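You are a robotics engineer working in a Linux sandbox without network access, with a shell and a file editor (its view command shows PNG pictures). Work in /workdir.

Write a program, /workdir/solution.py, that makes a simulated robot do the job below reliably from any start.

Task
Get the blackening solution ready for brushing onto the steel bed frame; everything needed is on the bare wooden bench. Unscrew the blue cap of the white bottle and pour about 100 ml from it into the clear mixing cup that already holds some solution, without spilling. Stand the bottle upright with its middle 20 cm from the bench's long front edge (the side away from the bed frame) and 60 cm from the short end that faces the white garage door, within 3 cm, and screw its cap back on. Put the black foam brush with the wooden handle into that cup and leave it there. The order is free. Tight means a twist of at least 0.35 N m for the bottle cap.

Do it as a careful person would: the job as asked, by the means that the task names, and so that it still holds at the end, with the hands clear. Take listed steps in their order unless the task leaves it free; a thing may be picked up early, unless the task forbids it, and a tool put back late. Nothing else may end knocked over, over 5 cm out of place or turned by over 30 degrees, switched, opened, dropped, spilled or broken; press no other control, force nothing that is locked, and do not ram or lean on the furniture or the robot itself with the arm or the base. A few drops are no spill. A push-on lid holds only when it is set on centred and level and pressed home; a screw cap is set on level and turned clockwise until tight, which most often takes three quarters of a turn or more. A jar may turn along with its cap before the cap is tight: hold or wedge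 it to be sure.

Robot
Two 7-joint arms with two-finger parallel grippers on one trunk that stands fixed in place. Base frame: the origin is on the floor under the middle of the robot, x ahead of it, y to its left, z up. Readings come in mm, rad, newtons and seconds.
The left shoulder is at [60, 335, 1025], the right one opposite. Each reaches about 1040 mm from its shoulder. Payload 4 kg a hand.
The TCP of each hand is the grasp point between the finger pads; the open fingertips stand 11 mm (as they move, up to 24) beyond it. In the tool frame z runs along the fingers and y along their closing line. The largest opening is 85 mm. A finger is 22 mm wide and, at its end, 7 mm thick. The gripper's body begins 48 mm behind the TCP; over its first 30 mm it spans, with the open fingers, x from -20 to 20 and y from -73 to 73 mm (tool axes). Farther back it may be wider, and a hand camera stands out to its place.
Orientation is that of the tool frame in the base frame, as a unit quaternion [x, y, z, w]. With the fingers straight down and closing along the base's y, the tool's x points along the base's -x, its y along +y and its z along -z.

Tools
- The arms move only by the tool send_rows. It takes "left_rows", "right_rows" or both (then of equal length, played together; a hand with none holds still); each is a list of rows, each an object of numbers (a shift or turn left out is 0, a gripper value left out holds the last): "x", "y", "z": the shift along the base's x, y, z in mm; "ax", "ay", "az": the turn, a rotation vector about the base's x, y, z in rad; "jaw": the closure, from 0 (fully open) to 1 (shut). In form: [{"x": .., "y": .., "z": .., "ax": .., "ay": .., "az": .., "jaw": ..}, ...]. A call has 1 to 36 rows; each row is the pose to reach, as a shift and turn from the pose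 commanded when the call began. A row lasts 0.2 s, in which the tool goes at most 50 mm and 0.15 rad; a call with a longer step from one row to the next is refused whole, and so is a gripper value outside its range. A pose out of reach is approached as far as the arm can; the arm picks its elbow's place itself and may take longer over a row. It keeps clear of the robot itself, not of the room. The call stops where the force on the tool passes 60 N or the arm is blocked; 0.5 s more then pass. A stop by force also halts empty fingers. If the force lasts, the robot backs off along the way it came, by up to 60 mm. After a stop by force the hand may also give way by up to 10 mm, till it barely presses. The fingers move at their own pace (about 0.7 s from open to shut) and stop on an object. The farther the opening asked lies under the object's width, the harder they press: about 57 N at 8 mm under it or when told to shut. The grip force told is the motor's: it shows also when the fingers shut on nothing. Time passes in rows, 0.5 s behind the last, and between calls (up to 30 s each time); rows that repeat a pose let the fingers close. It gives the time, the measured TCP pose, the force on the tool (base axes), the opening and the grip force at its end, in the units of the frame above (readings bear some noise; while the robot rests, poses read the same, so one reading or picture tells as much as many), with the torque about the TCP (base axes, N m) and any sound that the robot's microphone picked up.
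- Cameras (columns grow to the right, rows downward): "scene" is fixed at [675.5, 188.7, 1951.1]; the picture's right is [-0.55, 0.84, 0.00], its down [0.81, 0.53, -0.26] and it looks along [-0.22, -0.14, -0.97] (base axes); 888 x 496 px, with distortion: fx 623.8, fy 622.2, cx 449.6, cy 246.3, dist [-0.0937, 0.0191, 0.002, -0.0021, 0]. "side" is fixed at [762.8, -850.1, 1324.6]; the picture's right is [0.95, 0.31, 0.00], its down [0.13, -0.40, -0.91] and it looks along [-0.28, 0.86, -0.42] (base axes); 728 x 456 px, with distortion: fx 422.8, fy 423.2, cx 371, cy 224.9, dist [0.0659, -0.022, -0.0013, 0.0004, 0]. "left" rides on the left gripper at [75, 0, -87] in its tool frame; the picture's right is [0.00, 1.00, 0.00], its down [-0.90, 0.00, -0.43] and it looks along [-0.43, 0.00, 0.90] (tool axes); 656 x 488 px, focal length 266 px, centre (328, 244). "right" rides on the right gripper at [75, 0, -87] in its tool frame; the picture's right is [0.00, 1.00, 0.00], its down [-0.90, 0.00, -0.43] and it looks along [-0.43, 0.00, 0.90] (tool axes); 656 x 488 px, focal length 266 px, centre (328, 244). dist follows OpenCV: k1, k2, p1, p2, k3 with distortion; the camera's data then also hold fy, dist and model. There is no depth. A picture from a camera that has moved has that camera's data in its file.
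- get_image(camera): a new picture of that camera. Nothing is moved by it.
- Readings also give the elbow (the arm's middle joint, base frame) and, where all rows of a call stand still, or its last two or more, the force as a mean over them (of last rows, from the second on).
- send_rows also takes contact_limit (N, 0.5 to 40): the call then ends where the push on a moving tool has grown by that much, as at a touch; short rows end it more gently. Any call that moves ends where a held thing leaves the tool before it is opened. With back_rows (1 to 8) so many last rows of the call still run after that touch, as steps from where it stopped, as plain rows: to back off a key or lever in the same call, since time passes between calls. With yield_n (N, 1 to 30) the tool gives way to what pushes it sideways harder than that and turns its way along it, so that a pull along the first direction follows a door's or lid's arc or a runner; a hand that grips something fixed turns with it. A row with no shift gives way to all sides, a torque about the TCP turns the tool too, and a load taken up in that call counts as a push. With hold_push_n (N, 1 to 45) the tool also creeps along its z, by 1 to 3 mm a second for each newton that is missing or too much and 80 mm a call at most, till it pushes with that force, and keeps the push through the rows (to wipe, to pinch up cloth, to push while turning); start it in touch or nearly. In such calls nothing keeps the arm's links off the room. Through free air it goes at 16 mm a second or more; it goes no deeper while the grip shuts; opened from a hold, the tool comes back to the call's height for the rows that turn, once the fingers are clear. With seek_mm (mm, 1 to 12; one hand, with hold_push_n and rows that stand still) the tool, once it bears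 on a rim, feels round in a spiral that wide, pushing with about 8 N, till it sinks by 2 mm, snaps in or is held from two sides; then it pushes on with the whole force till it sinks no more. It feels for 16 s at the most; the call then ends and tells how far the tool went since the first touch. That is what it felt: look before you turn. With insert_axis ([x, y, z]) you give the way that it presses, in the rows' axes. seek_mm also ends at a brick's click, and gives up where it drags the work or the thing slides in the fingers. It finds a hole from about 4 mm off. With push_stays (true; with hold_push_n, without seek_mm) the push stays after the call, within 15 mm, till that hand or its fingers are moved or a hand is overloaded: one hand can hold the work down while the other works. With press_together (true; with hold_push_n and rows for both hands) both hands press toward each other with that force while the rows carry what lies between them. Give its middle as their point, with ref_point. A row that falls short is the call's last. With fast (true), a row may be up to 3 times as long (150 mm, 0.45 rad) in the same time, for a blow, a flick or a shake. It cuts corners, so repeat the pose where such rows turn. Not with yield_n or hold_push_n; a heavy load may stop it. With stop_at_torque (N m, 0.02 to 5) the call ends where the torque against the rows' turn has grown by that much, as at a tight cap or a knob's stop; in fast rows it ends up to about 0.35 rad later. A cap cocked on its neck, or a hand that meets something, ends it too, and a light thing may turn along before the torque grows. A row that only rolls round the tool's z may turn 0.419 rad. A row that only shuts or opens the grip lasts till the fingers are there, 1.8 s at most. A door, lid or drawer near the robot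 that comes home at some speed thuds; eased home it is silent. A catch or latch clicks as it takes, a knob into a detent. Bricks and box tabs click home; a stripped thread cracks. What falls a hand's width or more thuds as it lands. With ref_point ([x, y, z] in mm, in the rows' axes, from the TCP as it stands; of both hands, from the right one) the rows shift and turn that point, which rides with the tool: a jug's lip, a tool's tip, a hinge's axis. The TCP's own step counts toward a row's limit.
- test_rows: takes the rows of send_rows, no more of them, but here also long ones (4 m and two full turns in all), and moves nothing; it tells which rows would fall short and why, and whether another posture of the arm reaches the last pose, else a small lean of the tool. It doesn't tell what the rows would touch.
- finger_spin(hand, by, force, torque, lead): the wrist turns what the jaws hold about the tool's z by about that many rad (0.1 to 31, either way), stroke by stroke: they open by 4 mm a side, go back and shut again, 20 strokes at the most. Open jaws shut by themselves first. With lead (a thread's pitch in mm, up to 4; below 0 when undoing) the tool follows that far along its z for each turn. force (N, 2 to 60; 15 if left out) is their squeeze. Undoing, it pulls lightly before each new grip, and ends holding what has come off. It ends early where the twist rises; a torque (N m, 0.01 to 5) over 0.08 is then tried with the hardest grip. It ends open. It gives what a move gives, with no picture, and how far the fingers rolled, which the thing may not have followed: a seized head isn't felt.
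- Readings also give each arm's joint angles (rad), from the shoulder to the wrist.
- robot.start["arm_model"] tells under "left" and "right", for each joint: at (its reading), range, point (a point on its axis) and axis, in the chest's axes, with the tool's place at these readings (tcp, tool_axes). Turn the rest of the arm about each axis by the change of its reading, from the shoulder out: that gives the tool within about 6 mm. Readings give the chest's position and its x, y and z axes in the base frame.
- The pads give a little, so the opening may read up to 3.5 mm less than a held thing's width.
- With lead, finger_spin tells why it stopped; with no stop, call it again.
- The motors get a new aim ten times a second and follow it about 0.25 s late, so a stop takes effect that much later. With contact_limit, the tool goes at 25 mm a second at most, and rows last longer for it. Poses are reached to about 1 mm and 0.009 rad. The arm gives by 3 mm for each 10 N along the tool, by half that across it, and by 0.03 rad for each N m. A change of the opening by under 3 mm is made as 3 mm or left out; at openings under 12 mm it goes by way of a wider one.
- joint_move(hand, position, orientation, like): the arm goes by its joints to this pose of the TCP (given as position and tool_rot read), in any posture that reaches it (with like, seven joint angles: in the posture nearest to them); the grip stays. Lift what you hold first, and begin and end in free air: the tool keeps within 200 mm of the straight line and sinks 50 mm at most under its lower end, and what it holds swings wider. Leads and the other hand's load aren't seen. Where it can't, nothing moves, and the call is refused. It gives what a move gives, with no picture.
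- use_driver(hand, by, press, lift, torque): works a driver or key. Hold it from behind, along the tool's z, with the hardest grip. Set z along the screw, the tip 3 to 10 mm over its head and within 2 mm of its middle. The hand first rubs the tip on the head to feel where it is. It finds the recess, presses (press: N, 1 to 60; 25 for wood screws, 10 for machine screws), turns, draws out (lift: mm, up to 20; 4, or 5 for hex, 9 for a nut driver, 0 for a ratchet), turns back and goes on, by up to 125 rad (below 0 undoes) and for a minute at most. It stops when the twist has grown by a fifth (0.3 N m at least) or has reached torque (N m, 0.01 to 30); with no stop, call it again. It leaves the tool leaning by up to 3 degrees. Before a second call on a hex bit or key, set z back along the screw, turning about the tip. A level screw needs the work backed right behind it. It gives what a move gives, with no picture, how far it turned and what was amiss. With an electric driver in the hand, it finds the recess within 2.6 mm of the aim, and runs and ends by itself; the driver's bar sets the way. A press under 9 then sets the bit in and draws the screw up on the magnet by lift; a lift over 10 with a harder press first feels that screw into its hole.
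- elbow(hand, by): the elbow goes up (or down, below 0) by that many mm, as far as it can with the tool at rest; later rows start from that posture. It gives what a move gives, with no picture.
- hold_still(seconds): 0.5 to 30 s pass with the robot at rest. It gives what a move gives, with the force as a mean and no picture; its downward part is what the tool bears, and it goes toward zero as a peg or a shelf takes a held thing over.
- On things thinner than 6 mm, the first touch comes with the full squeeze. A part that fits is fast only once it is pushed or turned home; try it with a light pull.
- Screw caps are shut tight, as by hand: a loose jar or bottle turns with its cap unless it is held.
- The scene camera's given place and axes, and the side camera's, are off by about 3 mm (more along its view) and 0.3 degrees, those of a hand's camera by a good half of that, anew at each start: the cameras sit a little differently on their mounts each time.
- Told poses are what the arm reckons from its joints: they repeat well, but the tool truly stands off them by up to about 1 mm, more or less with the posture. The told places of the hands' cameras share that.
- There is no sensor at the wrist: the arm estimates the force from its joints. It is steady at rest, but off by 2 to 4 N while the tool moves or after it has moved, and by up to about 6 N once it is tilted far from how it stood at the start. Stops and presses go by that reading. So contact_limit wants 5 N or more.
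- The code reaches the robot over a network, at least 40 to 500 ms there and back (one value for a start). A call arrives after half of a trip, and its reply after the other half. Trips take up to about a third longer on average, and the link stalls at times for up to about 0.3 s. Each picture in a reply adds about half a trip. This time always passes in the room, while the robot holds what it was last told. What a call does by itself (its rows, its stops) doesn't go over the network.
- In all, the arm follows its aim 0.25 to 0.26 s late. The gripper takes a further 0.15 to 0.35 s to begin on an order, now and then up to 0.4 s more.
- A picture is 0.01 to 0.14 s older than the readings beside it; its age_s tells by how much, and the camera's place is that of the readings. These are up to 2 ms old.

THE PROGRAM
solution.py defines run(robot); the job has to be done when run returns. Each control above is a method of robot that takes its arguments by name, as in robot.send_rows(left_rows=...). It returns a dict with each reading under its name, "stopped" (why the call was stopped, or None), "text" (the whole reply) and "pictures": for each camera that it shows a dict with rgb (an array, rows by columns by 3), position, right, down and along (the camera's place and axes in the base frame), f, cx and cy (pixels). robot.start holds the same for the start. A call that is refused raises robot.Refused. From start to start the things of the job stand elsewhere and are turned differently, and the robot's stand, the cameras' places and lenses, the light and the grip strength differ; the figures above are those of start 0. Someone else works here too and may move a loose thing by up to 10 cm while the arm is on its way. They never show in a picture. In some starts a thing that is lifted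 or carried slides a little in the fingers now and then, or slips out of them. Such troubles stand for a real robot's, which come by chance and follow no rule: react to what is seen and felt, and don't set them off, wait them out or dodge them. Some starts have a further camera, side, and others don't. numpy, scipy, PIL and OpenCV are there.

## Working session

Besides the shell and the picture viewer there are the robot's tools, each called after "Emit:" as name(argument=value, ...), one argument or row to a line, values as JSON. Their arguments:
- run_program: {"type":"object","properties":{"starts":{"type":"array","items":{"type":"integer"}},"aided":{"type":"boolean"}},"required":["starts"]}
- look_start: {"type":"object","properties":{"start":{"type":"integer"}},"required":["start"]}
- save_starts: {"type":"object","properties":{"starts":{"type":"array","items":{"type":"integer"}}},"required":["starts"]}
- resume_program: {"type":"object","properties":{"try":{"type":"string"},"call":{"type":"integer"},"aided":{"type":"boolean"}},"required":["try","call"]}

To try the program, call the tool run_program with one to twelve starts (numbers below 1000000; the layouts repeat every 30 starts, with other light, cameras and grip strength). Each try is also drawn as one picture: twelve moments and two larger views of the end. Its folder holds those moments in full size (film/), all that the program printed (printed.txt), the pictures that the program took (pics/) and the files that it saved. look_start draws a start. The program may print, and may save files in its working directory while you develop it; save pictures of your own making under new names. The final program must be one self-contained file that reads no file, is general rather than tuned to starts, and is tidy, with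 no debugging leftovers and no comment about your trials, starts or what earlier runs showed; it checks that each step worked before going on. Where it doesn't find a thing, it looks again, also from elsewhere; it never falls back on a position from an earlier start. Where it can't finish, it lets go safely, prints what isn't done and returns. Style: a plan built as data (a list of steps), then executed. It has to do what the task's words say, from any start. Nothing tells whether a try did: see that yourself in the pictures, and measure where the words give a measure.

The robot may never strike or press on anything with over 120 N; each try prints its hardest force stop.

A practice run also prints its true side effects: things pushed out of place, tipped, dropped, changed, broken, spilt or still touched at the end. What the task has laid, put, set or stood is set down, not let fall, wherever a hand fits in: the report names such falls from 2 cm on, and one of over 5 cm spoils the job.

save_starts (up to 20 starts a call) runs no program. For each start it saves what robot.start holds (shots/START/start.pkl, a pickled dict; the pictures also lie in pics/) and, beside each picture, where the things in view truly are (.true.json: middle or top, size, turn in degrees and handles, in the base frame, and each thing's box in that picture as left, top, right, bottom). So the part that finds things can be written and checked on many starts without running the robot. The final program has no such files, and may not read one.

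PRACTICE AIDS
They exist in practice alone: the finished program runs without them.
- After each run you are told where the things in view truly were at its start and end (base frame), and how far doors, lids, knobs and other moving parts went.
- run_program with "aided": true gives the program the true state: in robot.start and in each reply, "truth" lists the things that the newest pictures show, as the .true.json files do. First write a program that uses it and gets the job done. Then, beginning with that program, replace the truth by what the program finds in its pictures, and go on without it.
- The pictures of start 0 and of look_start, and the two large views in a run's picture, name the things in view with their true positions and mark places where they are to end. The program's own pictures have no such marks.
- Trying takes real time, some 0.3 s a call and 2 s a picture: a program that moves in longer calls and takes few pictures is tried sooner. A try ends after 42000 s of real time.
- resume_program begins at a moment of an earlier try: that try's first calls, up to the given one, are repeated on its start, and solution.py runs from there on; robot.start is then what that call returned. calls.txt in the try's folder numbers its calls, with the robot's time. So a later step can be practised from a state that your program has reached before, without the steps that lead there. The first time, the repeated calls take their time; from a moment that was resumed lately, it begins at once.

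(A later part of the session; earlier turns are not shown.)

```bash
cd /workdir && cat src/f_plan.py
```

```text
# ---------------------------------------------------------------- planning

GRIP_PITCH, GRIP_HEIGHT, GRIP_SHORT, STAND_OFF = rad(13), 83.0, 2.0, 115.0
CAP_GRIP, CAP_LOOK, CAP_OPENING, BENCH_SHY, WRIST_END = 7.0, 91.0, 52.0, 2.0, 2.6
LOW_CARRY, HIGH_CARRY = 26.0, RIM_HEIGHT + 26
LIP_BEYOND, LIP_CLEARANCE, DRY_TILT, MOST_TILT = 2.0, 11.0, rad(56), rad(108)
BRUSH_OPENING, BRUSH_STAND_OFF, BRUSH_CARRY, HANDLE_END = 64.0, 100.0, 40.0, -62.0

BOTTLE_BALLS = np.vstack([np.c_[26 * heading(rad(np.arange(0, 360, 45.0))) + 11 * UP, np.full(8, 12.0)],
                          [(0, 0, 38, 38), (0, 0, 76, 38), (0, 0, 112, 38), (0, 0, 145, 22), (0, 0, 160, 19)]])
CAP_BALLS = np.array([(0.0, 0.0, 14.0, 20.0)])
TURNING_HAND = np.array([(0, 0, 10, 35), (0, 0, -50, 70), (0, 0, -125, 110), (0, 0, -240, 55)], float)
BRUSH_BALLS = np.array([(x, 0, 0, 8) for x in (-80, -60, -40, -20, 0, 20)]
                       + [(x, y, 0, 10) for x in (31, 47, 63, 79) for y in (-17, 0, 17)], float)


class Grip:
    """Where a held thing's frame lies in the tool frame."""

    def __init__(self, tool_p, tool_R):
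        """From the tool's pose in the thing's frame."""
        self.tool_p, self.tool_R = tool_p, tool_R

    def tool(self, p, R):
        """The tool's pose with the thing at p, R."""
        return p + apply(R, self.tool_p), R @ self.tool_R

    def thing(self, p, R):
        """The thing's pose with the tool at p, R."""
        R = R @ np.swapaxes(self.tool_R, -1, -2)
        return p - apply(R, self.tool_p), R

    def after(self, p, R):
        """The grip after the thing has slid to p, R in its own frame."""
        return Grip((self.tool_p - p) @ R, R.T @ self.tool_R)

    def load(self, balls):
        return place_balls(balls, *self.thing(np.zeros(3), np.eye(3)))


SIDE_GRIP = Grip(np.array([-GRIP_SHORT, 0, GRIP_HEIGHT]), tool_axes(0.0, GRIP_PITCH))


def slid(slide):
    """The foot and axes of a bottle whose mouth has gone forward, aside and up, and that leans forward, by so much."""
    axes = turn((0, 1, 0), slide[..., 3])
    return slide[..., :3] + NECK_TOP * (UP - axes[..., 2]), axes


def cheapest(cost, what):
    if not np.isfinite(cost).any():
        raise NoWay(f"there is no way to {what}")
    return np.argmin(cost)


def side_approach(xy, yaw, back):
    """The tool's pose that far back from holding the standing bottle."""
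    return SIDE_GRIP.tool(on_bench(xy) - np.asarray(back)[..., None] * heading(yaw), turn(UP, yaw))


def side_costs(hand, xy):
    """Directions from which to take or leave the bottle standing at xy, and their costs."""
    yaws = rad(np.arange(-120, 121, 5.0))
    p, R = side_approach(xy, yaws[:, None], np.linspace(0, STAND_OFF, 4))
    p = np.concatenate([p, p[:, -1:] + 60 * UP], 1)
    return yaws, hand.cost(p, R, hand_balls(FULL_OPENING), ("bottle", "bench", "brush"))


def plan_level_way(hand, grip, balls, start, end, lifts, skip):
    """A way between two places (x, y, height, yaw) for a held thing with these balls: its cost and the tool's poses."""
    t, bends, others = np.linspace(0, 1, 13)[:, None], (-140.0, -75, -35, 0, 35, 75, 140), hand.other.balls
    dx, dy, lift, dyaw = grid(bends, bends, lifts, rad([-35, 0, 35]))
    way = start + t * (end - start) + 4 * t * (1 - t) * np.c_[dx, dy, 0 * dx, dyaw][:, None]
    way[..., 2] = lift[:, None]
    way = np.concatenate([np.tile(start, (len(way), 1, 1)), way, np.tile(end, (len(way), 1, 1))], 1)
    at, axes = on_bench(way, way[..., 2]), turn(UP, way[..., 3])
    p, R = grip.tool(at, axes)
    load = place_balls(balls, at, axes)
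    load_gap = np.minimum(hand.room.clearance(load, skip), gap_between(load, others))[:, 1:-1].min(1)
    cost = (hand.cost(p, R, hand_balls(hand.width), skip, others) + strain(load_gap, 6, 26)
            + np.hypot(dx, dy) / 400 + np.abs(dyaw) / 4 + (lift - min(lifts)) / 250
            + np.mean((np.maximum(100 - hand.room.bench.measure(way)[..., 0], 0) / 45) ** 2, 1))
    best = np.argmin(cost)
    return cost[best], (p[best, 1:-1], R[best, 1:-1])


def plan_carry(hand, grip, start, end):
    """The cost of carrying the bottle between two places, and the way."""
    lifts = [lift for lift in (LOW_CARRY, 50.0, HIGH_CARRY, HIGH_CARRY + 60) if lift >= max(start[2], end[2]) - 12]
    return plan_level_way(hand, grip, BOTTLE_BALLS, start, end, lifts or [start[2]], ("bottle", "bench"))


def best_carry(hand, grip, start, ends, costs, what):
    """Among the cheapest ends, the best one together with the way there."""
    best = (np.inf,)
    for k in np.argsort(costs)[:10]:
        if costs[k] < best[0]:
            cost, way = plan_carry(hand, grip, start, ends[k])
            best = min(best, (costs[k] + 0.5 * cost, ends[k], way), key=lambda choice: choice[0])
    if not np.isfinite(best[0]):
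        raise NoWay(f"there is no way to {what}")
    return best[1:]


def standing_gap(room, xy):
    """How far the bottle would stand from other things at each place."""
    return room.clearance(place_balls(BOTTLE_BALLS, on_bench(xy), np.eye(3)), ("bottle", "bench"))


def over_cap(hand, xy, top):
    """The tool's poses for holding, and for looking at, a cap whose top is that high at each place."""
    p = on_bench(xy[..., None, :], top + np.array([CAP_GRIP, CAP_LOOK + 20]))
    toward = p[..., :1, :] - hand.arm.shoulder
    return p, tool_axes(np.arctan2(toward[..., 1], toward[..., 0]), np.pi / 2)


def work_costs(left, right, places):
    """The cost of working the cap with the bottle at each place (x, y, height, yaw)."""
    room, taking = left.room, NO_BALLS
    if room.cap is not None:
        taking = place_balls(TURNING_HAND, *over_cap(right, room.cap, CAP_HEIGHT)).reshape(-1, 4)
    p, R = side_approach(places[:, None], places[:, None, 3], np.array([0, 40.0]))
    bottles = place_balls(BOTTLE_BALLS, on_bench(places), np.eye(3))
    return (right.cost(*over_cap(right, places, CAP_TOP), TURNING_HAND, ("bottle",))
            + left.cost(p, R, hand_balls(FULL_OPENING), ("bottle", "bench", "brush"), taking)
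            + strain(np.minimum(standing_gap(room, places), gap_between(bottles, taking)), 10, 45)
            + strain(room.bench.measure(places)[:, 0], BOTTLE_RADIUS + 12, BOTTLE_RADIUS + 45)
            + 2 * np.maximum(places[:, 3] - rad(10), 0))


def plan_work_spot(left, right, grip, start):
    """Where to stand the bottle so that both hands can work on it, and the way there."""
    from_front, from_end, yaw = grid(np.arange(55, 230, 20.0), np.arange(350, 950, 30.0), rad(np.arange(-80, 26, 15.0)))
    places = np.c_[left.room.bench.point(from_front, from_end), 0 * yaw, yaw]
    costs = work_costs(left, right, places) + norm(places[:, :2] - start[:2]) / 1200 + np.abs(yaw - start[3]) / 10
    return best_carry(left, grip, start, places, costs, "stand the bottle within reach of both hands")


def plan_cap_spot(hand):
    """A bare place on the bench for the cap, well away from the other hand."""
    from_front, from_end = grid(np.arange(45, 260, 15.0), np.arange(400, 1200, 20.0))
    xy = hand.room.bench.point(from_front, from_end)
    p, R = over_cap(hand, xy, CAP_HEIGHT)
    apart = gap_between(place_balls(TURNING_HAND, p, R).reshape(len(xy), -1, 4), hand.other.balls)
    costs = (hand.cost(p, R, TURNING_HAND, ("bench", "cap"), least=-15) + strain(apart, 15, 150)
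             + strain(from_front, 30, 120) + norm(xy - hand.arm.shoulder[:2]) / 1000)
    return xy[cheapest(costs, "lay the cap down")]


def pour_poses(grip, cup, yaw, side, tilt):
    """The tool's pose with the bottle tilted to one side of its heading, clear of the rim.

    Upright, the bottle is beside the cup; as it tilts, its lip comes over the cup's middle.
    """
    tilt = np.asarray(tilt, float)
    back = NECK_TOP - np.linspace(0, NECK_TOP, 85)
    bulge = np.interp(NECK_TOP - back, *BOTTLE.T) - NECK_RADIUS
    sine, cosine = np.sin(tilt)[..., None], np.cos(tilt)[..., None]
    over_cup = bulge * cosine - back * sine > -LIP_BEYOND - RIM_RADIUS - LIP_CLEARANCE
    height = RIM_HEIGHT + LIP_CLEARANCE + 15 * ramp(tilt, rad(40), 0)
    height = height + np.max((back * cosine + bulge * sine) * over_cup, -1)
    side = np.asarray(side, float)[..., None]
    R = turn(side * heading(yaw), tilt) @ turn(UP, yaw)
    beyond = LIP_BEYOND - 60 * ramp(tilt, rad(45), 0)[..., None]
    lip = on_bench(cup, height) + beyond * side * heading(yaw - np.pi / 2)
    p, R = grip.tool(lip - apply(R, NECK_TOP * UP - side * (0, NECK_RADIUS, 0)), R)
    balls = place_balls(hand_balls(2 * BOTTLE_RADIUS), p, R)
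    room = (balls[..., 3] + LIP_CLEARANCE) ** 2 - np.maximum(norm(balls[..., :2] - cup) - RIM_RADIUS, 0) ** 2
    lift = (BENCH_TOP + RIM_HEIGHT + np.sqrt(np.abs(room)) - balls[..., 2]) * (room > 0)
    return p + lift.max(-1, initial=0)[..., None] * UP, R


CAMERA_AT = np.array([75.0, 0.0, -87.0])
CAMERA_AXES = np.array([[0, 1, 0], [-0.903, 0, -0.429], [-0.429, 0, 0.903]])


def watch_costs(hand, cup):
    """Poses from which the hand's camera looks down into the cup, past its own fingers, and their costs."""
    toward = cup - hand.arm.shoulder[:2]
    look, distance, steep, down, aside, roll = grid(
        np.arctan2(toward[1], toward[0]) + rad(np.arange(-100, 101, 20.0)), (280, 330, 390), rad([55, 60, 66]),
        rad([0, 8, 16, 24]), rad([-32, -16, 0, 16, 32]), rad(np.arange(-135, 181, 45.0)))
    sight = tool_axes(look, steep, roll)
    eye = on_bench(cup, 35) + 40 * heading(look) - distance[:, None] * sight[..., 2]
    R = sight @ turn((0, 1, 0), down) @ turn((1, 0, 0), aside)
    p = eye - apply(R, CAMERA_AT)
    seen = (rings([(0, 42), (RIM_HEIGHT, RIM_RADIUS + 8)], on_bench(cup)) - eye[:, None]) @ R @ CAMERA_AXES.T
    u, v = np.moveaxis(seen[..., :2] / np.maximum(seen[..., 2:], 1e-3), -1, 0)
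    fine = (np.abs(u).max(1) < 1.0) & (v.min(1) > -0.85) & ((v - 0.3 * np.abs(u)).max(1) < 0.03)
    fine &= norm((p + 14 * R[..., 2])[:, :2] - cup) > RIM_RADIUS + 25
    p, R, eye = p[fine], R[fine], eye[fine]
    cost = hand.cost(p[:, None] + np.array([0, 50.0])[:, None] * UP, R[:, None], hand.body, ("bottle",), least=15)
    cost += ((distance - 280) / 300 + 2 * np.abs(steep - rad(61)) + np.abs(aside) / 5 + np.abs(roll) / 20)[fine]
    order = np.argsort(cost)[:min(900, np.isfinite(cost).sum())]
    return p[order], R[order], eye[order], cost[order]


def in_sight(eyes, cup, balls):
    """For each eye, the share of the liquid's far edge that the balls leave free."""
    away = np.arctan2(cup[1] - eyes[:, 1], cup[0] - eyes[:, 0])
    edge = on_bench(cup, 45) + 41 * heading(away[:, None] + rad(np.arange(-50, 51, 12.5)))
    ray = eyes[:, None] - edge
    ray /= norm(ray)[..., None]
    offsets = balls[:, :3] - edge[..., None, :]
    passing = norm(offsets) ** 2 - np.einsum("erbi,eri->erb", offsets, ray) ** 2
    return np.all(passing > balls[:, 3] ** 2, -1).mean(-1)


def plan_pour(left, right, grip, start, spurned):
    """The heading and side for pouring, the way there, and the pose from which the right hand watches.

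    Spurned are places from which watching has failed.
    """
    room, cup = left.room, left.room.cup
    yaws, sides = grid(rad(np.arange(-100, 101, 10.0)), (-1, 1))
    tilts = rad([0, 22, 45, 68, 88, np.degrees(MOST_TILT)])
    p, R = pour_poses(grip, cup, yaws[:, None], sides[:, None], tilts)
    loads = place_balls(grip.load(BOTTLE_BALLS), p, R)
    costs = (left.cost(p, R, hand_balls(left.width), ("bottle", "cup"))
             + strain(room.clearance(loads, ("bottle", "cup")).min(1), 12, 40)
             + np.abs(yaws - rad(-25)) / 6)
    watch_p, watch_R, eye, watch_cost = watch_costs(right, cup)
    for place in spurned:
        watch_cost += 2 * ramp(norm(eye - place), 130, 30)
    watcher = right.arm.balls(watch_p, watch_R, right.arm.solve(watch_p, watch_R)[1], right.body)
    best = (np.inf,)
    for k in np.argsort(costs)[:24]:
        if not len(watch_cost) or costs[k] + watch_cost.min() >= best[0]:
            break
        pourer = left.arm.balls(p[k], R[k], left.arm.solve(p[k], R[k])[1], left.body)
        watching = (watch_cost + strain(gap_between(watcher, pourer.reshape(-1, 4)), 20, 70)
                    + strain(in_sight(eye, cup, pourer[3:5].reshape(-1, 4)), 0.3, 0.9))
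        w = np.argmin(watching)
        if costs[k] + watching[w] < best[0]:
            foot = grip.thing(p[k, 0], R[k, 0])[0]
            cost, way = plan_carry(left, grip, start, np.r_[foot - BENCH_TOP * UP, yaws[k]])
            choice = (costs[k] + watching[w] + 0.5 * cost, yaws[k], sides[k], way, (watch_p[w], watch_R[w]))
            if choice[0] < best[0]: info = (costs[k], watch_cost[w], watching[w], in_sight(eye[w:w + 1], cup, pourer[3:5].reshape(-1, 4))[0], *(eye[w] - on_bench(cup)), *watch_R[w][:, 2])  #dbg
            best = min(best, choice, key=lambda c: c[0])
    if not np.isfinite(best[0]):
        raise NoWay("there is no way to pour into the cup and watch it")
    note("pour plan cost %.2f yaw %d side %d" % (best[0], np.degrees(best[1]), best[2]), np.array(info))  #dbg
    return best[1:]


def brush_grip(along, pitch, roll=0.0):
    """The grip on the lying brush's handle, with the fingertips just off the bench."""
    reach = finger_reach(2 * HANDLE_RADIUS)
    height = reach * np.sin(pitch) + 11 * abs(np.cos(pitch)) + 1.5
    return Grip(np.array([along - (reach - 16) * np.cos(pitch), 0, height - FOAM_HEIGHT / 2]), tool_axes(0.0, pitch, roll))


DIP_GRIPS = [brush_grip(HANDLE_END, pitch) for pitch in rad([42, 50, 58])]
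RELAY_GRIPS = [brush_grip(*how) for how in zip(*grid((0, HANDLE_END), rad([50, 70, 90, 110, 130]), (0, np.pi)))]

LEANS = rad([0, -14, 14])

# A hand takes the lying brush with a grip and carries it, level, to an end; a dip is the yaw and lean for going on into the cup.
Move = namedtuple("Move", "hand grip end cost dip")


def swung(slide):
    """The frame of a brush whose handle has gone forward and aside between the pads, and has turned, by so much."""
    axes = turn((0, 1, 0), slide[..., 2])
    return slide * (1, 1, 0) + HANDLE_END * ((1, 0, 0) - axes[..., 0]), axes


def way_in(p, R):
    """The way of the open hand to the handle."""
    return p[..., None, :] - np.array([BRUSH_STAND_OFF, 60, 25, 0])[:, None] * R[..., None, :, 2]


def pick_costs(hand, grip, poses):
    """The cost of getting to the handle of the brush that lies at each pose."""
    p, R = grip.tool(*level(poses))
    path = np.concatenate([way_in(p, R), p[:, None] + BRUSH_CARRY * UP], 1)
    return hand.cost(path, R[:, None], hand_balls(BRUSH_OPENING), ("brush", "bench"), hand.other.balls, 0, 25)


def resting_costs(room, poses):
    """What it costs that the brush at each pose is near other things, or near an edge that it could fall over."""
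    balls = place_balls(BRUSH_BALLS, *level(poses))
    return (strain(room.clearance(balls, ("brush", "bench")), 12, 50)
            + 1.5 * strain(room.bench.measure(balls).min((1, 2)), 20, 130))


def dipping(cup, yaw, lean, height):
    """The frame of the brush with its foam down in the cup's middle, and that high over the cup's floor."""
    R = turn(UP, yaw) @ turn((0, 1, 0), np.pi / 2 + lean)
    return on_bench(cup, CUP_FLOOR + FOAM_LENGTH / 2 + height) - (BRUSH_LENGTH - FOAM_LENGTH) / 2 * R[..., 0], R


def backing_away(p, R):
    """The way of the open hand from the brush in the cup."""
    return p[..., None, :] - np.array([40, 90.0])[:, None] * R[..., None, :, 2]


def dip_costs(hand, grip, yaw, lean):
    """The cost of lowering the brush into the cup, and of backing away, for each yaw and lean."""
    p, R = grip.tool(*dipping(hand.room.cup, yaw[:, None], lean[:, None], np.linspace(HIGH_CARRY, 0, 3)))
    path = np.concatenate([p, backing_away(p[:, -1], R[:, 0])], 1)
    return hand.cost(path, R, hand_balls(BRUSH_OPENING), ("brush",), hand.other.balls, 4, 20) + 3 * lean ** 2


def brush_yaw(axes):
    """The direction that the foam has when the brush is tilted back to level."""
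    return np.arctan2(-axes[..., 0, 1], axes[..., 1, 1])


def rising(poses, middle, axes):
    """The frames of the brush from level at the poses to hanging in those frames; the foam goes up first, then across."""
    t = np.linspace(0, 1, 11)
    turned, shifted = ramp(t, 0.1, 1), np.c_[ramp(t, 0.4, 1), ramp(t, 0.4, 1), ramp(t, 0, 0.5)]
    spin, pitch = wrap(brush_yaw(axes) - poses[..., 2]), np.arctan2(-axes[..., 2, 0], axes[..., 2, 2])
    R = turn(UP, poses[..., 2:] + spin[..., None] * turned) @ turn((0, 1, 0), pitch[..., None] * turned)
    first, last = (p + Brush.TIP * frame[..., 0] for p, frame in (level(poses, BRUSH_CARRY), (middle, axes)))
    return first[..., None, :] + shifted * (last - first)[..., None, :] - Brush.TIP * R[..., 0], R


def rising_costs(hand, grip, frames):
    return (hand.cost(*grip.tool(*frames), hand_balls(2 * HANDLE_RADIUS), ("brush",), hand.other.balls)
            + strain(hand.room.clearance(place_balls(BRUSH_BALLS, *frames), ("brush",)).min(1), 6, 25))


def stages(hand, grip, xy, distances, yaws):
    """Poses for the level brush with its foam's end at those distances from a place, and their costs."""
    around, away, yaw = grid(rad(np.arange(0, 360, 30.0)), distances, yaws)
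    poses = np.c_[xy + (away[:, None] * heading(around) - Brush.TIP * heading(yaw))[:, :2], yaw]
    return poses, resting_costs(hand.room, poses) + 0.5 * pick_costs(hand, grip, poses)


def plan_dips(hand, grip, yaws):
    """Poses beside the cup for the level brush, the cost of going on from each into the cup, and the yaw and lean there."""
    poses, costs = stages(hand, grip, hand.room.cup, (100, 140), yaws)
    best = np.argsort(costs)[:min(200, np.isfinite(costs).sum())]
    index, spin, lean = grid(best, rad(np.arange(-160, 161, 40.0)), LEANS)
    poses, yaw = poses[index], poses[index, 2] + spin
    costs = costs[index] + dip_costs(hand, grip, yaw, lean) + np.abs(spin) / 4
    fine = np.flatnonzero(np.isfinite(costs))
    costs[fine] += rising_costs(hand, grip, rising(poses[fine], *dipping(hand.room.cup, yaw[fine], lean[fine], HIGH_CARRY)))
    best = np.argsort(costs)[:np.isfinite(costs).sum()]
    best = best[np.unique(index[best], return_index=True)[1]]
    return poses[best], costs[best], np.c_[yaw, lean][best]


def plan_sinking(hand, grip):
    """The way on which the lifted brush gets level again, close over a free part of the bench."""
    middle, axes = grip.thing(hand.p, hand.R)
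    tip, yaw = middle + Brush.TIP * axes[:, 0], brush_yaw(axes)
    poses, costs = stages(hand, grip, tip[:2], np.arange(20, 301, 40.0), yaw + rad(np.arange(-160, 161, 20.0)))
    poses, costs = poses[np.isfinite(costs)], costs[np.isfinite(costs)]
    middles, frames = (part[:, -2::-1] for part in rising(poses, middle, axes))
    costs += rising_costs(hand, grip, (middles, frames)) + distance_costs(np.append(middle[:2], yaw), poses)
    best = cheapest(costs, "lay the brush down")
    return grip.tool(middles[best], frames[best])


def distance_costs(starts, ends):
    return norm(ends[..., :2] - starts[..., :2]) / 600 + np.abs(ends[..., 2] - starts[..., 2]) / 8


def few_cheapest(costs, poses, count):
    """Which of the brush's poses are the cheapest among those that lie well apart."""
    chosen = []
    while len(chosen) < count and np.isfinite(costs).any():
        chosen.append(np.argmin(costs))
        costs = np.where(distance_costs(poses[chosen[-1]], poses) < 0.15, np.inf, costs)
    return chosen


def guess_costs(brush, moves):
    """The cost of each of one grip's moves from that pose, as if nothing stood in the straight way."""
    costs = moves.cost + pick_costs(moves.hand, moves.grip, brush[None]) + distance_costs(brush, moves.end)
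    fine = np.flatnonzero(np.isfinite(costs))
    straight = brush + np.linspace(0, 1, 9)[:, None] * (moves.end[fine, None] - brush)
    costs[fine] += moves.hand.reach(*moves.grip.tool(*level(straight, BRUSH_CARRY)))[0]
    return costs


def plan_brush_way(brush, move):
    """The cost of carrying the level brush from that pose to the move's end, and the way."""
    start, end = np.insert(brush, 2, BRUSH_CARRY), np.insert(move.end, 2, BRUSH_CARRY)
    return plan_level_way(move.hand, move.grip, BRUSH_BALLS, start, end, [BRUSH_CARRY], ("brush", "bench"))


def best_move(brush, choices):
    """The best move from that pose, with its whole cost."""
    guesses, best = [], Move(None, None, None, np.inf, None)
    for moves in choices:
        costs = guess_costs(brush, moves)
        guesses += [Move(moves.hand, moves.grip, moves.end[k], costs[k], moves.dip[k]) for k in few_cheapest(costs, moves.end, 6)]
    for move in sorted(guesses, key=lambda guess: guess.cost)[:60]:
        if move.cost < best.cost:
            best = min(best, move._replace(cost=move.cost + 0.5 * plan_brush_way(brush, move)[0]), key=lambda m: m.cost)
    return best


def plan_pick(hands, brush):
    """How to move the lying brush on.

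    Where no grip leads from here into the cup, the move has no dip: the brush is laid down at its end and taken anew.
    """
    room, yaws = hands[0].room, brush[2] + rad(np.arange(-280, 281, 20.0))
    dips = [Move(hand, grip, *plan_dips(hand, grip, yaws)) for hand in hands for grip in DIP_GRIPS]

    def relays(rests, onward):
        costs = onward + resting_costs(room, rests) + 0.6
        return [Move(hand, grip, rests, costs + pick_costs(hand, grip, rests) + grip.tool_R[0, 2] ** 2, [None] * len(rests))
                for hand in hands for grip in RELAY_GRIPS]

    from_front, from_end, yaw = grid((80, 120, 160, 200), np.arange(250, 1000, 60.0), yaws)
    rests = np.c_[room.bench.point(from_front, from_end), yaw]
    rests = rests[np.isfinite(resting_costs(room, rests))]
    onward = np.min([pick_costs(moves.hand, moves.grip, rests)
                     + (moves.cost + distance_costs(rests[:, None], moves.end)).min(1, initial=np.inf) for moves in dips], 0)
    rests, onward = rests[np.isfinite(onward)], onward[np.isfinite(onward)]
    rests = rests[few_cheapest(np.min([guess_costs(brush, moves) for moves in relays(rests, onward)], 0), rests, 24)]
    move = best_move(brush, dips + relays(rests, np.array([best_move(rest, dips).cost for rest in rests])))
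    if not np.isfinite(move.cost):
        raise NoWay("there is no way to take the brush")
    m = move; note("brush plan %.2f" % m.cost, m.hand.name, "along %d pitch %d rolled %d" % (m.grip.tool_p[0], np.degrees(np.arccos(m.grip.tool_R[0, 2])), m.grip.tool_R[1, 1] > 0), "by", m.end - brush, "to", room.bench.measure(m.end), "yaw %d" % np.degrees(wrap(m.end[2])), "RELAY" if m.dip is None else "spin %d lean %d" % tuple(np.degrees([m.dip[0] - m.end[2], m.dip[1]])))  #dbg
    return move
```

```bash
cd /workdir && sed -n 1,420p src/g_job.py
```

```text
# ---------------------------------------------------------------- the job

BOTTLE_SQUEEZE, CAP_SQUEEZE = 2 * BOTTLE_RADIUS - 12.5, 2 * CAP_RADIUS - 9
LEAST_SCORES = {"bottle": (0.52, 0.36), "cup": (0.42, 0.42), "brush": (0.66, 0.5), "cap": (0.62, 0.62)}
RUNNING_EXCESS = 14.0    # by so many millilitres the level looks too high while the stream runs
ATTEMPTS = 8

Hold = namedtuple("Hold", "hand grip")


class Job:
    """The state of the work, and its steps. A step that has failed can be begun again."""

    def __init__(self, robot):
        self.link = Link(robot)
        self.left, self.right = self.hands = Hand(self.link, "left"), Hand(self.link, "right")
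        self.left.other, self.right.other = self.right, self.left
        self.room = None
        self.scene_error = np.zeros(3)    # what has to be added to places that the scene camera shows
        self.grip = None                  # how the left hand holds the bottle
        self.bottle_sight = None          # where its camera saw the bottle when it was taken
        self.capped = True                # the cap is on the neck
        self.cap_seat = None              # how high the left camera saw the cap when it was tight
        self.cap_aim = None               # where the right camera sees a top that is straight under it, in tool axes
        self.cap_sight = None             # where it saw the cap when that was taken
        self.cup_held = None              # the millilitres in the cup before pouring
        self.poured = 0.0
        self.spurned = []                 # places from which the level in the cup was not to be seen
        self.brush_hold = None            # the hand with the brush, and its grip

    # ------------------------------------------------------------ looking

    def overview(self, camera="scene"):
        picture = dict(self.link.picture(camera))
        if camera == "scene":
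            picture["position"] = picture["position"] + self.scene_error
        circle = heading(rad(np.arange(0, 360, 45.0))) @ np.array([picture["right"], picture["down"], picture["along"]])
        return View(picture, [ball[:3] + 0.85 * ball[3] * circle for hand in self.hands for ball in hand.balls])

    def spot(self, name, view, near=None, radius=0):
        """Where the view shows the thing, or None."""
        close = near is not None and norm(view.origin - on_bench(near)) < 480
        if name == "brush":
            pose, value = find_brush(view, self.room, near, radius)
        else:
            score = {"cup": rim_score if close else cup_score, "cap": loose_cap_score,
                     "bottle": bottle_score if self.capped else open_bottle_score}[name]
            cup = None if name == "cup" else self.room.cup
            pose, value = find_round(lambda v, xy: score(v, xy) * (cup is None or norm(xy - cup) > RIM_RADIUS),
                                     view, self.room, near, radius)
        note("t %.0f" % self.link.readings["clock"], name, "close" if close else "far", pose, "%.2f" % value)  #dbg
        return pose if value >= LEAST_SCORES[name][int(close)] else None

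    def park(self):
        """Takes the hands out of the way, the steeper one first, but for the one that holds the bottle."""
        for hand in sorted(self.hands, key=lambda hand: hand.R[2, 2]):
            if hand is self.right or self.grip is None:
                hand.park()

    def views(self):
        """Ever more looks at the bench: from the fixed cameras, then from the free hands."""
        yield self.overview()
        self.park()
        yield self.overview()
        if "side" in self.link.robot.start["pictures"]:
            yield self.overview("side")
        for hand in self.hands:
            for y in () if len(hand.load) else (1.0, 0.1):
                p, R = hand.arm.shoulder * (1, y, 1) + (450, 0, 110), tool_axes(0.0, rad(66))
                if np.isfinite(hand.plan_travel(p, R)[0]):
                    hand.travel(p, R)
                    yield hand.view()
                    hand.park()

    def search(self, name):
        """Notes where the thing is, looking near where it was and then anywhere. Tells whether it is found."""
        known = getattr(self.room, name)
        for view in self.views():
            pose = None if known is None else self.spot(name, view, known, 125)
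            if pose is None:
                pose = self.spot(name, view)
            if pose is not None:
                self.note_place(name, pose)
                return True
        return False

    def locate(self, name):
        if not self.search(name):
            raise Trouble(f"the {name} is nowhere to be seen")
        return getattr(self.room, name)

    def note_place(self, name, pose):
        """Takes over a place seen from afar if the thing has been moved; a closer look may have told the old one."""
        known = getattr(self.room, name)
        if known is None or norm(pose[:2] - known[:2]) > 13 or np.abs(wrap(pose[2:] - known[2:])).sum() > 0.08:
            if known is not None: note("MOVED", name, known, pose)  #dbg
            setattr(self.room, name, pose)

    def update(self):
        """Notes where the things on the bench are now, as far as the scene camera shows them. Gives its view."""
        view = self.overview()
        self.room.set_clutter(carve([view], self.room, self.room.heights))
        for name in LEAST_SCORES:
            known = getattr(self.room, name)
            pose = None if known is None else self.spot(name, view, known, 125)
            if pose is not None:
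                self.note_place(name, pose)
        return view

    def look_around(self):
        """Cuts the clutter down to what further looks leave of it."""
        for view in self.views():
            self.room.set_clutter(carve([view], self.room, self.room.heights))

    def survey(self):
        views = [self.overview(), self.left.view(), self.right.view()]
        bench = find_bench(views)
        if bench is None:
            self.set_room(Room(Bench((400.0, 700.0), 0.0)))
            views = list(self.views())[1:]
            bench = find_bench(views)
            if bench is None:
                raise Trouble("the bench's edges are not to be seen")
        note("bench", bench.corner, bench.yaw)  #dbg
        self.set_room(Room(bench))
        for name in ("cup", "bottle", "brush"):
            setattr(self.room, name, self.spot(name, views[0]))
        self.room.set_clutter(find_clutter(views, self.room))
        for name in ("cup", "bottle", "brush"):
            if getattr(self.room, name) is None and self.search(name):
                self.room.set_clutter(find_clutter(views, self.room))

    def set_room(self, room):
        self.room = self.left.room = self.right.room = room

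    # ------------------------------------------------------------ the bottle

    def take_bottle(self):
        """Takes the bottle from the side, looking again all the way in."""
        if self.grip is not None:
            return self.see_bottle()
        left, room = self.left, self.room
        self.right.park()
        if left.width < FULL_OPENING - 3:
            left.grip(FULL_OPENING)
        for _ in range(ATTEMPTS):
            yaws, costs = side_costs(left, self.locate("bottle"))
            yaw = yaws[cheapest(costs + np.abs(yaws - rad(-35)) / 8, "take the bottle")]
            left.travel(*side_approach(room.bottle, yaw, STAND_OFF))
            if self.close_in(yaw):
                return self.squeeze_bottle()
        raise Trouble("the bottle was never where the hand went")

    def close_in(self, yaw):
        """Brings the open fingers round the bottle. Tells whether it has stayed where it was."""
        left, room = self.left, self.room
        for back, leeway in ((60.0, 25.0), (0.0, 12.0)):
            xy = self.spot("bottle", left.view(), room.bottle, 20)
            if xy is None or norm(xy - room.bottle) > leeway:
                if not back:
                    left.go(*side_approach(room.bottle, yaw, STAND_OFF))
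                return False
            room.bottle = xy
            yaws, costs = side_costs(left, xy)
            if np.isinf(costs[np.argmin(np.abs(yaws - yaw))]):
                return False
            left.go(*side_approach(xy, yaw, back), step=16)
        return True

    def squeeze_bottle(self):
        """Closes the fingers on the middle of the bottle that stands between them."""
        left = self.left
        slide, self.capped = self.sight_bottle()
        if abs(slide[0]) > 4:
            left.go(left.p + slide[0] * SIDE_GRIP.thing(left.p, left.R)[1][:, 0], step=10)
        left.grip(BOTTLE_SQUEEZE)
        self.grip, left.load, self.room.bottle = SIDE_GRIP, SIDE_GRIP.load(BOTTLE_BALLS), None
        self.check_bottle()
        self.bottle_sight, self.capped = self.sight_bottle()

    def holds_bottle(self):
        return abs(self.left.width - 2 * BOTTLE_RADIUS) < 8 and self.left.read("grasp_force") > 15

    def check_bottle(self):
        if not self.holds_bottle():
            raise Trouble("the bottle is not in the hand")

    def sight_bottle(self):
        """How the left camera sees the bottle, from where it belongs between the fingers, and whether its cap is on."""
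        view, (origin, frame) = self.left.view(), SIDE_GRIP.thing(self.left.p, self.left.R)

        def pose(slide):
            foot, axes = slid(slide)
            return origin + foot @ frame.T, axes[..., 2] @ frame.T

        slide, value = find_within(lambda s: held_score(view, *pose(s)), (-28, -3, -30, -0.3), (24, 3, 10, 0.25), (2, 1, 1.5, 0.06))
        note("held", slide, "%.2f" % value, wears_cap(view, *pose(slide)), self.left.width)  #dbg
        if value < 0.45:
            raise Trouble("the bottle is not to be seen between the fingers")
        return slide, wears_cap(view, *pose(slide))

    def see_bottle(self):
        """Notes whether the standing bottle's cap is on, or how the lifted bottle sits between the fingers now."""
        self.check_bottle()
        slide, capped = self.sight_bottle()
        if self.bottle_place()[2] < 3:
            self.capped = capped
        else:
            self.grip = SIDE_GRIP.after(*slid((slide - self.bottle_sight * (0, 0, 1, 0)) * (1, 0, 1, abs(slide[3]) > 0.045)))
            self.left.load = self.grip.load(BOTTLE_BALLS)

    def bottle_slide(self):
        """How far the pads have moved on the bottle."""
        return norm(self.grip.tool_p - SIDE_GRIP.tool_p)

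    def bottle_place(self):
        """The held bottle's x, y, height over the bench and heading."""
        foot, axes = self.grip.thing(self.left.p, self.left.R)
        return np.r_[foot - BENCH_TOP * UP, np.arctan2(axes[1, 0], axes[0, 0])]

    def carry(self, p, R):
        """Lifts the bottle and takes it along the way."""
        self.left.go(p[0], R[0], step=15)
        self.check_bottle()
        self.left.go(p[1:], R[1:], step=22, swing=0.08)
        self.see_bottle()

    def set_down(self, place):
        """Lowers the bottle till it stands, and lets it settle between the open fingers."""
        p, R = self.grip.tool(on_bench(place), turn(UP, place[3]))
        self.left.go(p + 15 * UP, R, step=15)
        self.left.touch(p - 1.0 * UP, force=9)
        self.check_bottle()
        note("set down", self.bottle_place())  #dbg
        self.room.bottle = self.bottle_place()[:2]
        self.left.grip(FULL_OPENING)
        self.grip, self.left.load = None, NO_BALLS

    def stand_for_work(self):
        """Has the bottle stand, freshly held, where the right hand reaches its top."""
        self.take_bottle()
        self.update()
        place = self.bottle_place()
        cost = work_costs(self.left, self.right, place[None])[0]
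        note("work cost here %.2f" % cost, place)  #dbg
        if place[2] < 3 and self.grip is SIDE_GRIP and cost < 0.9:
            return
        self.right.park()
        place, way = plan_work_spot(self.left, self.right, self.grip, place)
        note("work spot", place)  #dbg
        self.carry(*way)
        self.set_down(place)
        self.left.go(*side_approach(self.room.bottle, place[3], 0.0))
        self.squeeze_bottle()

    def leave_bottle(self, spots, costs):
        """Stands the held bottle on the best of the spots, backs away and looks whether it stands there."""
        start = self.bottle_place()
        spot = spots[cheapest(costs, "find room for the bottle")]
        yaws, costs = side_costs(self.left, spot)
        ends = np.c_[np.tile(spot, (len(yaws), 1)), 0 * yaws, yaws]
        place, way = best_carry(self.left, self.grip, start, ends, costs + np.abs(yaws - start[3]) / 8, "bring the bottle there")
        self.carry(*way)
        self.set_down(place)
        self.left.go(*side_approach(self.room.bottle, place[3], STAND_OFF), step=20)
        xy = self.spot("bottle", self.left.view(), spot, 30)
        if xy is None or norm(xy - spot) > 12:
            raise Trouble("the bottle does not stand where it should")
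        self.left.park()

    def place_bottle(self):
        self.take_bottle()
        self.right.park()
        self.update()
        offsets = np.vstack([r * heading(rad(np.arange(0, 360, 45.0)))[:, :2] for r in (0, 8, 16)])
        spots = self.room.bench.point(GOAL_FROM_FRONT, GOAL_FROM_END) + offsets
        self.leave_bottle(spots, strain(standing_gap(self.room, spots), 2, 10) + norm(offsets) / 16)

    def stand_bottle_aside(self):
        if self.grip is not None:
            spots = self.room.bench.point(*grid(np.arange(80, 230, 20.0), np.arange(150, 800, 30.0)))
            self.leave_bottle(spots, strain(standing_gap(self.room, spots), 10, 70) + norm(spots - self.left.p[:2]) / 1000)

    # ------------------------------------------------------------ the cap

    def look_down(self, view, score, xy):
        """The place of a round top under the right hand."""
        found, value = find_round(score, view, self.room, xy, 20)
        note("top", found, "%.2f" % value, xy)  #dbg
        if value < 0.4:
            raise Trouble("what the hand came for is not under it")
        return found

    def reach_round_cap(self, score, xy, top, wrist):
        """Brings the open fingers round the cap; two looks from opposite sides cancel the camera's own error."""
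        right, over, half_turn = self.right, on_bench(xy, top + CAP_LOOK), np.copysign(np.pi, wrist)
        right.grip(CAP_OPENING)
        right.travel(over, right.upright(over, wrist - half_turn))
        first = self.look_down(right.view(), score, xy)
        right.roll(half_turn * right.arm.sense[6])
        second = self.look_down(right.view(), score, xy)
        if norm(first - second) > 10:
            raise Trouble("the two looks at the cap disagree")
        xy, R = (first + second) / 2, tool_axes(np.arctan2(right.R[1, 0], right.R[0, 0]), np.pi / 2)
        self.cap_aim = (on_bench(second) - on_bench(xy)) @ R
        right.go(on_bench(xy, top + CAP_GRIP + np.array([60, 26])), R, step=15)
        if right.touch(on_bench(xy, top + CAP_GRIP), force=10, step=4):
            right.go(on_bench(xy, top + CAP_LOOK), R, step=15)
            raise Trouble("the fingers met something on their way round the cap")

    def holds_cap(self):
        return abs(self.right.width - 2 * CAP_RADIUS) < 4 and self.right.read("grasp_force") > 5

    def see_cap(self, view):
        """Where the right camera sees the held cap, from where it belongs, in tool axes."""
        p, R = self.right.p, self.right.R
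        shift, value = find_within(lambda s: held_cap_score(view, p + (s + (CAP_GRIP + CAP_HEIGHT) * UP) @ R.T, -R[:, 2]),
                                   (-10, -4, -22), (10, 4, 16), (1, 0.7, 1.5))
        note("cap in hand", shift, "%.2f" % value, self.right.width)  #dbg
        if value < 0.3 or not self.holds_cap():
            raise Trouble("the cap is not in the hand")
        return shift

    def spin(self, **how):
        """Turns the cap. Tells why that has stopped."""
        text = self.link.call("finger_spin", hand="right", force=40, **how)["text"]
        note("spin", how, self.right.p, self.right.width, self.right.read("joint angles"), text[text.find("fingers rolled"):].replace("\n", " | "))  #dbg
        self.check_bottle()
        return text.partition("stopped:")[2].strip()

    def cap_level(self):
        """How high the left camera sees the cap on the held bottle; endless where it sees none."""
        view, place = self.left.view(), self.bottle_place()
        seat = on_bench(place, CAP_TOP - CAP_HEIGHT)
        foot, value = find_within(lambda p: worn_cap_score(view, p), seat - (16, 16, 8), seat + (16, 16, 14), (1.5, 1.5, 1))
        note("cap seen at", foot - on_bench(place), "%.2f" % value)  #dbg
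        return foot[2] if value > 0.35 else np.inf

    def unscrew(self):
        right = self.right
        if self.cap_seat is None:
            self.cap_seat = self.cap_level()
        self.reach_round_cap(top_score, self.bottle_place()[:2], CAP_TOP, -WRIST_END)
        for _ in range(3):
            self.spin(by=-14.0, torque=1.5, lead=-3.0)
            if self.holds_cap():
                break
        else:
            raise Trouble("the cap has not come off")
        right.load = CAP_BALLS
        right.go(on_bench(right.p, CAP_TOP + 60), step=8)
        self.see_bottle()
        if self.capped:
            raise Trouble("the cap is still on the neck")

    def lay_cap(self):
        """Lays the cap on the bench if the right hand has it."""
        right = self.right
        if right.load is CAP_BALLS:
            xy = plan_cap_spot(right)
            right.travel(on_bench(xy, 75), right.upright(on_bench(xy, 75)))
            shift = self.see_cap(right.view())
            right.go(on_bench(xy, CAP_HEIGHT + CAP_GRIP + max(shift[2], 0) + 14), step=15)
            right.touch(on_bench(xy, CAP_HEIGHT + CAP_GRIP + 1), force=8)
            note("cap laid", right.p)  #dbg
            right.grip(CAP_OPENING)
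            right.load, self.room.cap = NO_BALLS, xy
            right.go(on_bench(xy, CAP_HEIGHT + CAP_LOOK), step=20)
            self.room.cap = self.look_down(right.view(), loose_cap_score, xy)

    def take_cap(self):
        right = self.right
        self.reach_round_cap(loose_cap_score, self.locate("cap"), CAP_HEIGHT + BENCH_SHY, WRIST_END)
        right.grip(CAP_SQUEEZE)
        self.cap_sight = self.see_cap(right.view())
        if abs(self.cap_sight[0]) > 7:
            raise Trouble("the cap is not in the middle of the fingers")
        right.load, self.room.cap = CAP_BALLS, None
        right.go(on_bench(right.p, CAP_LOOK), step=12)

    def uncap(self):
        if self.right.load is not CAP_BALLS:
            self.stand_for_work()
            if self.capped:
                self.unscrew()
        self.lay_cap()
        if self.room.cap is None:
            self.search("cap")

    def set_cap_on(self):
        """Brings the held cap down over the neck and leaves it there, with the fingers round it."""
        right, xy = self.right, self.bottle_place()[:2]
        over, on_rim = on_bench(xy, CAP_TOP + CAP_LOOK), NECK_TOP + CAP_HEIGHT + CAP_GRIP + BENCH_SHY
        R = right.upright(over, WRIST_END)
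        right.travel(over, R)
        for _ in range(2):
            view = right.view()
            slide = self.see_cap(view) - self.cap_sight
            if slide[2] < -11:
                raise Trouble("the cap has slid too far between the fingers")
            xy = self.look_down(view, mouth_score, xy)
            over[:2] = xy - (R @ (self.cap_aim + slide * (abs(slide[0]) > 2.5, 0, 0)))[:2]
            right.go(over, R)
        right.go(on_bench(over, on_rim + slide[2] + 6), R, step=12)
        self.left.view()  #dbg
        reply = right.send([{}] * 3, hold_push_n=9, seek_mm=4)
        note("seek", right.p, right.read("force"), reply["stopped"], reply["text"][-200:].replace("\n", " | "))  #dbg
        slide = self.see_cap(right.view()) - self.cap_sight
        note("sunk %.1f" % (BENCH_TOP + on_rim + slide[2] - right.p[2]))  #dbg
        if right.p[2] > BENCH_TOP + on_rim + slide[2] - 5:
            right.go(over, R, step=12)
            raise Trouble("the cap has not gone over the neck")
        right.load, self.capped = NO_BALLS, True
        if norm(slide) > 4:
            right.grip(CAP_OPENING)
            right.go(right.p + R @ (slide * (1, 0, 1)), step=8)

    def recap(self):
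```

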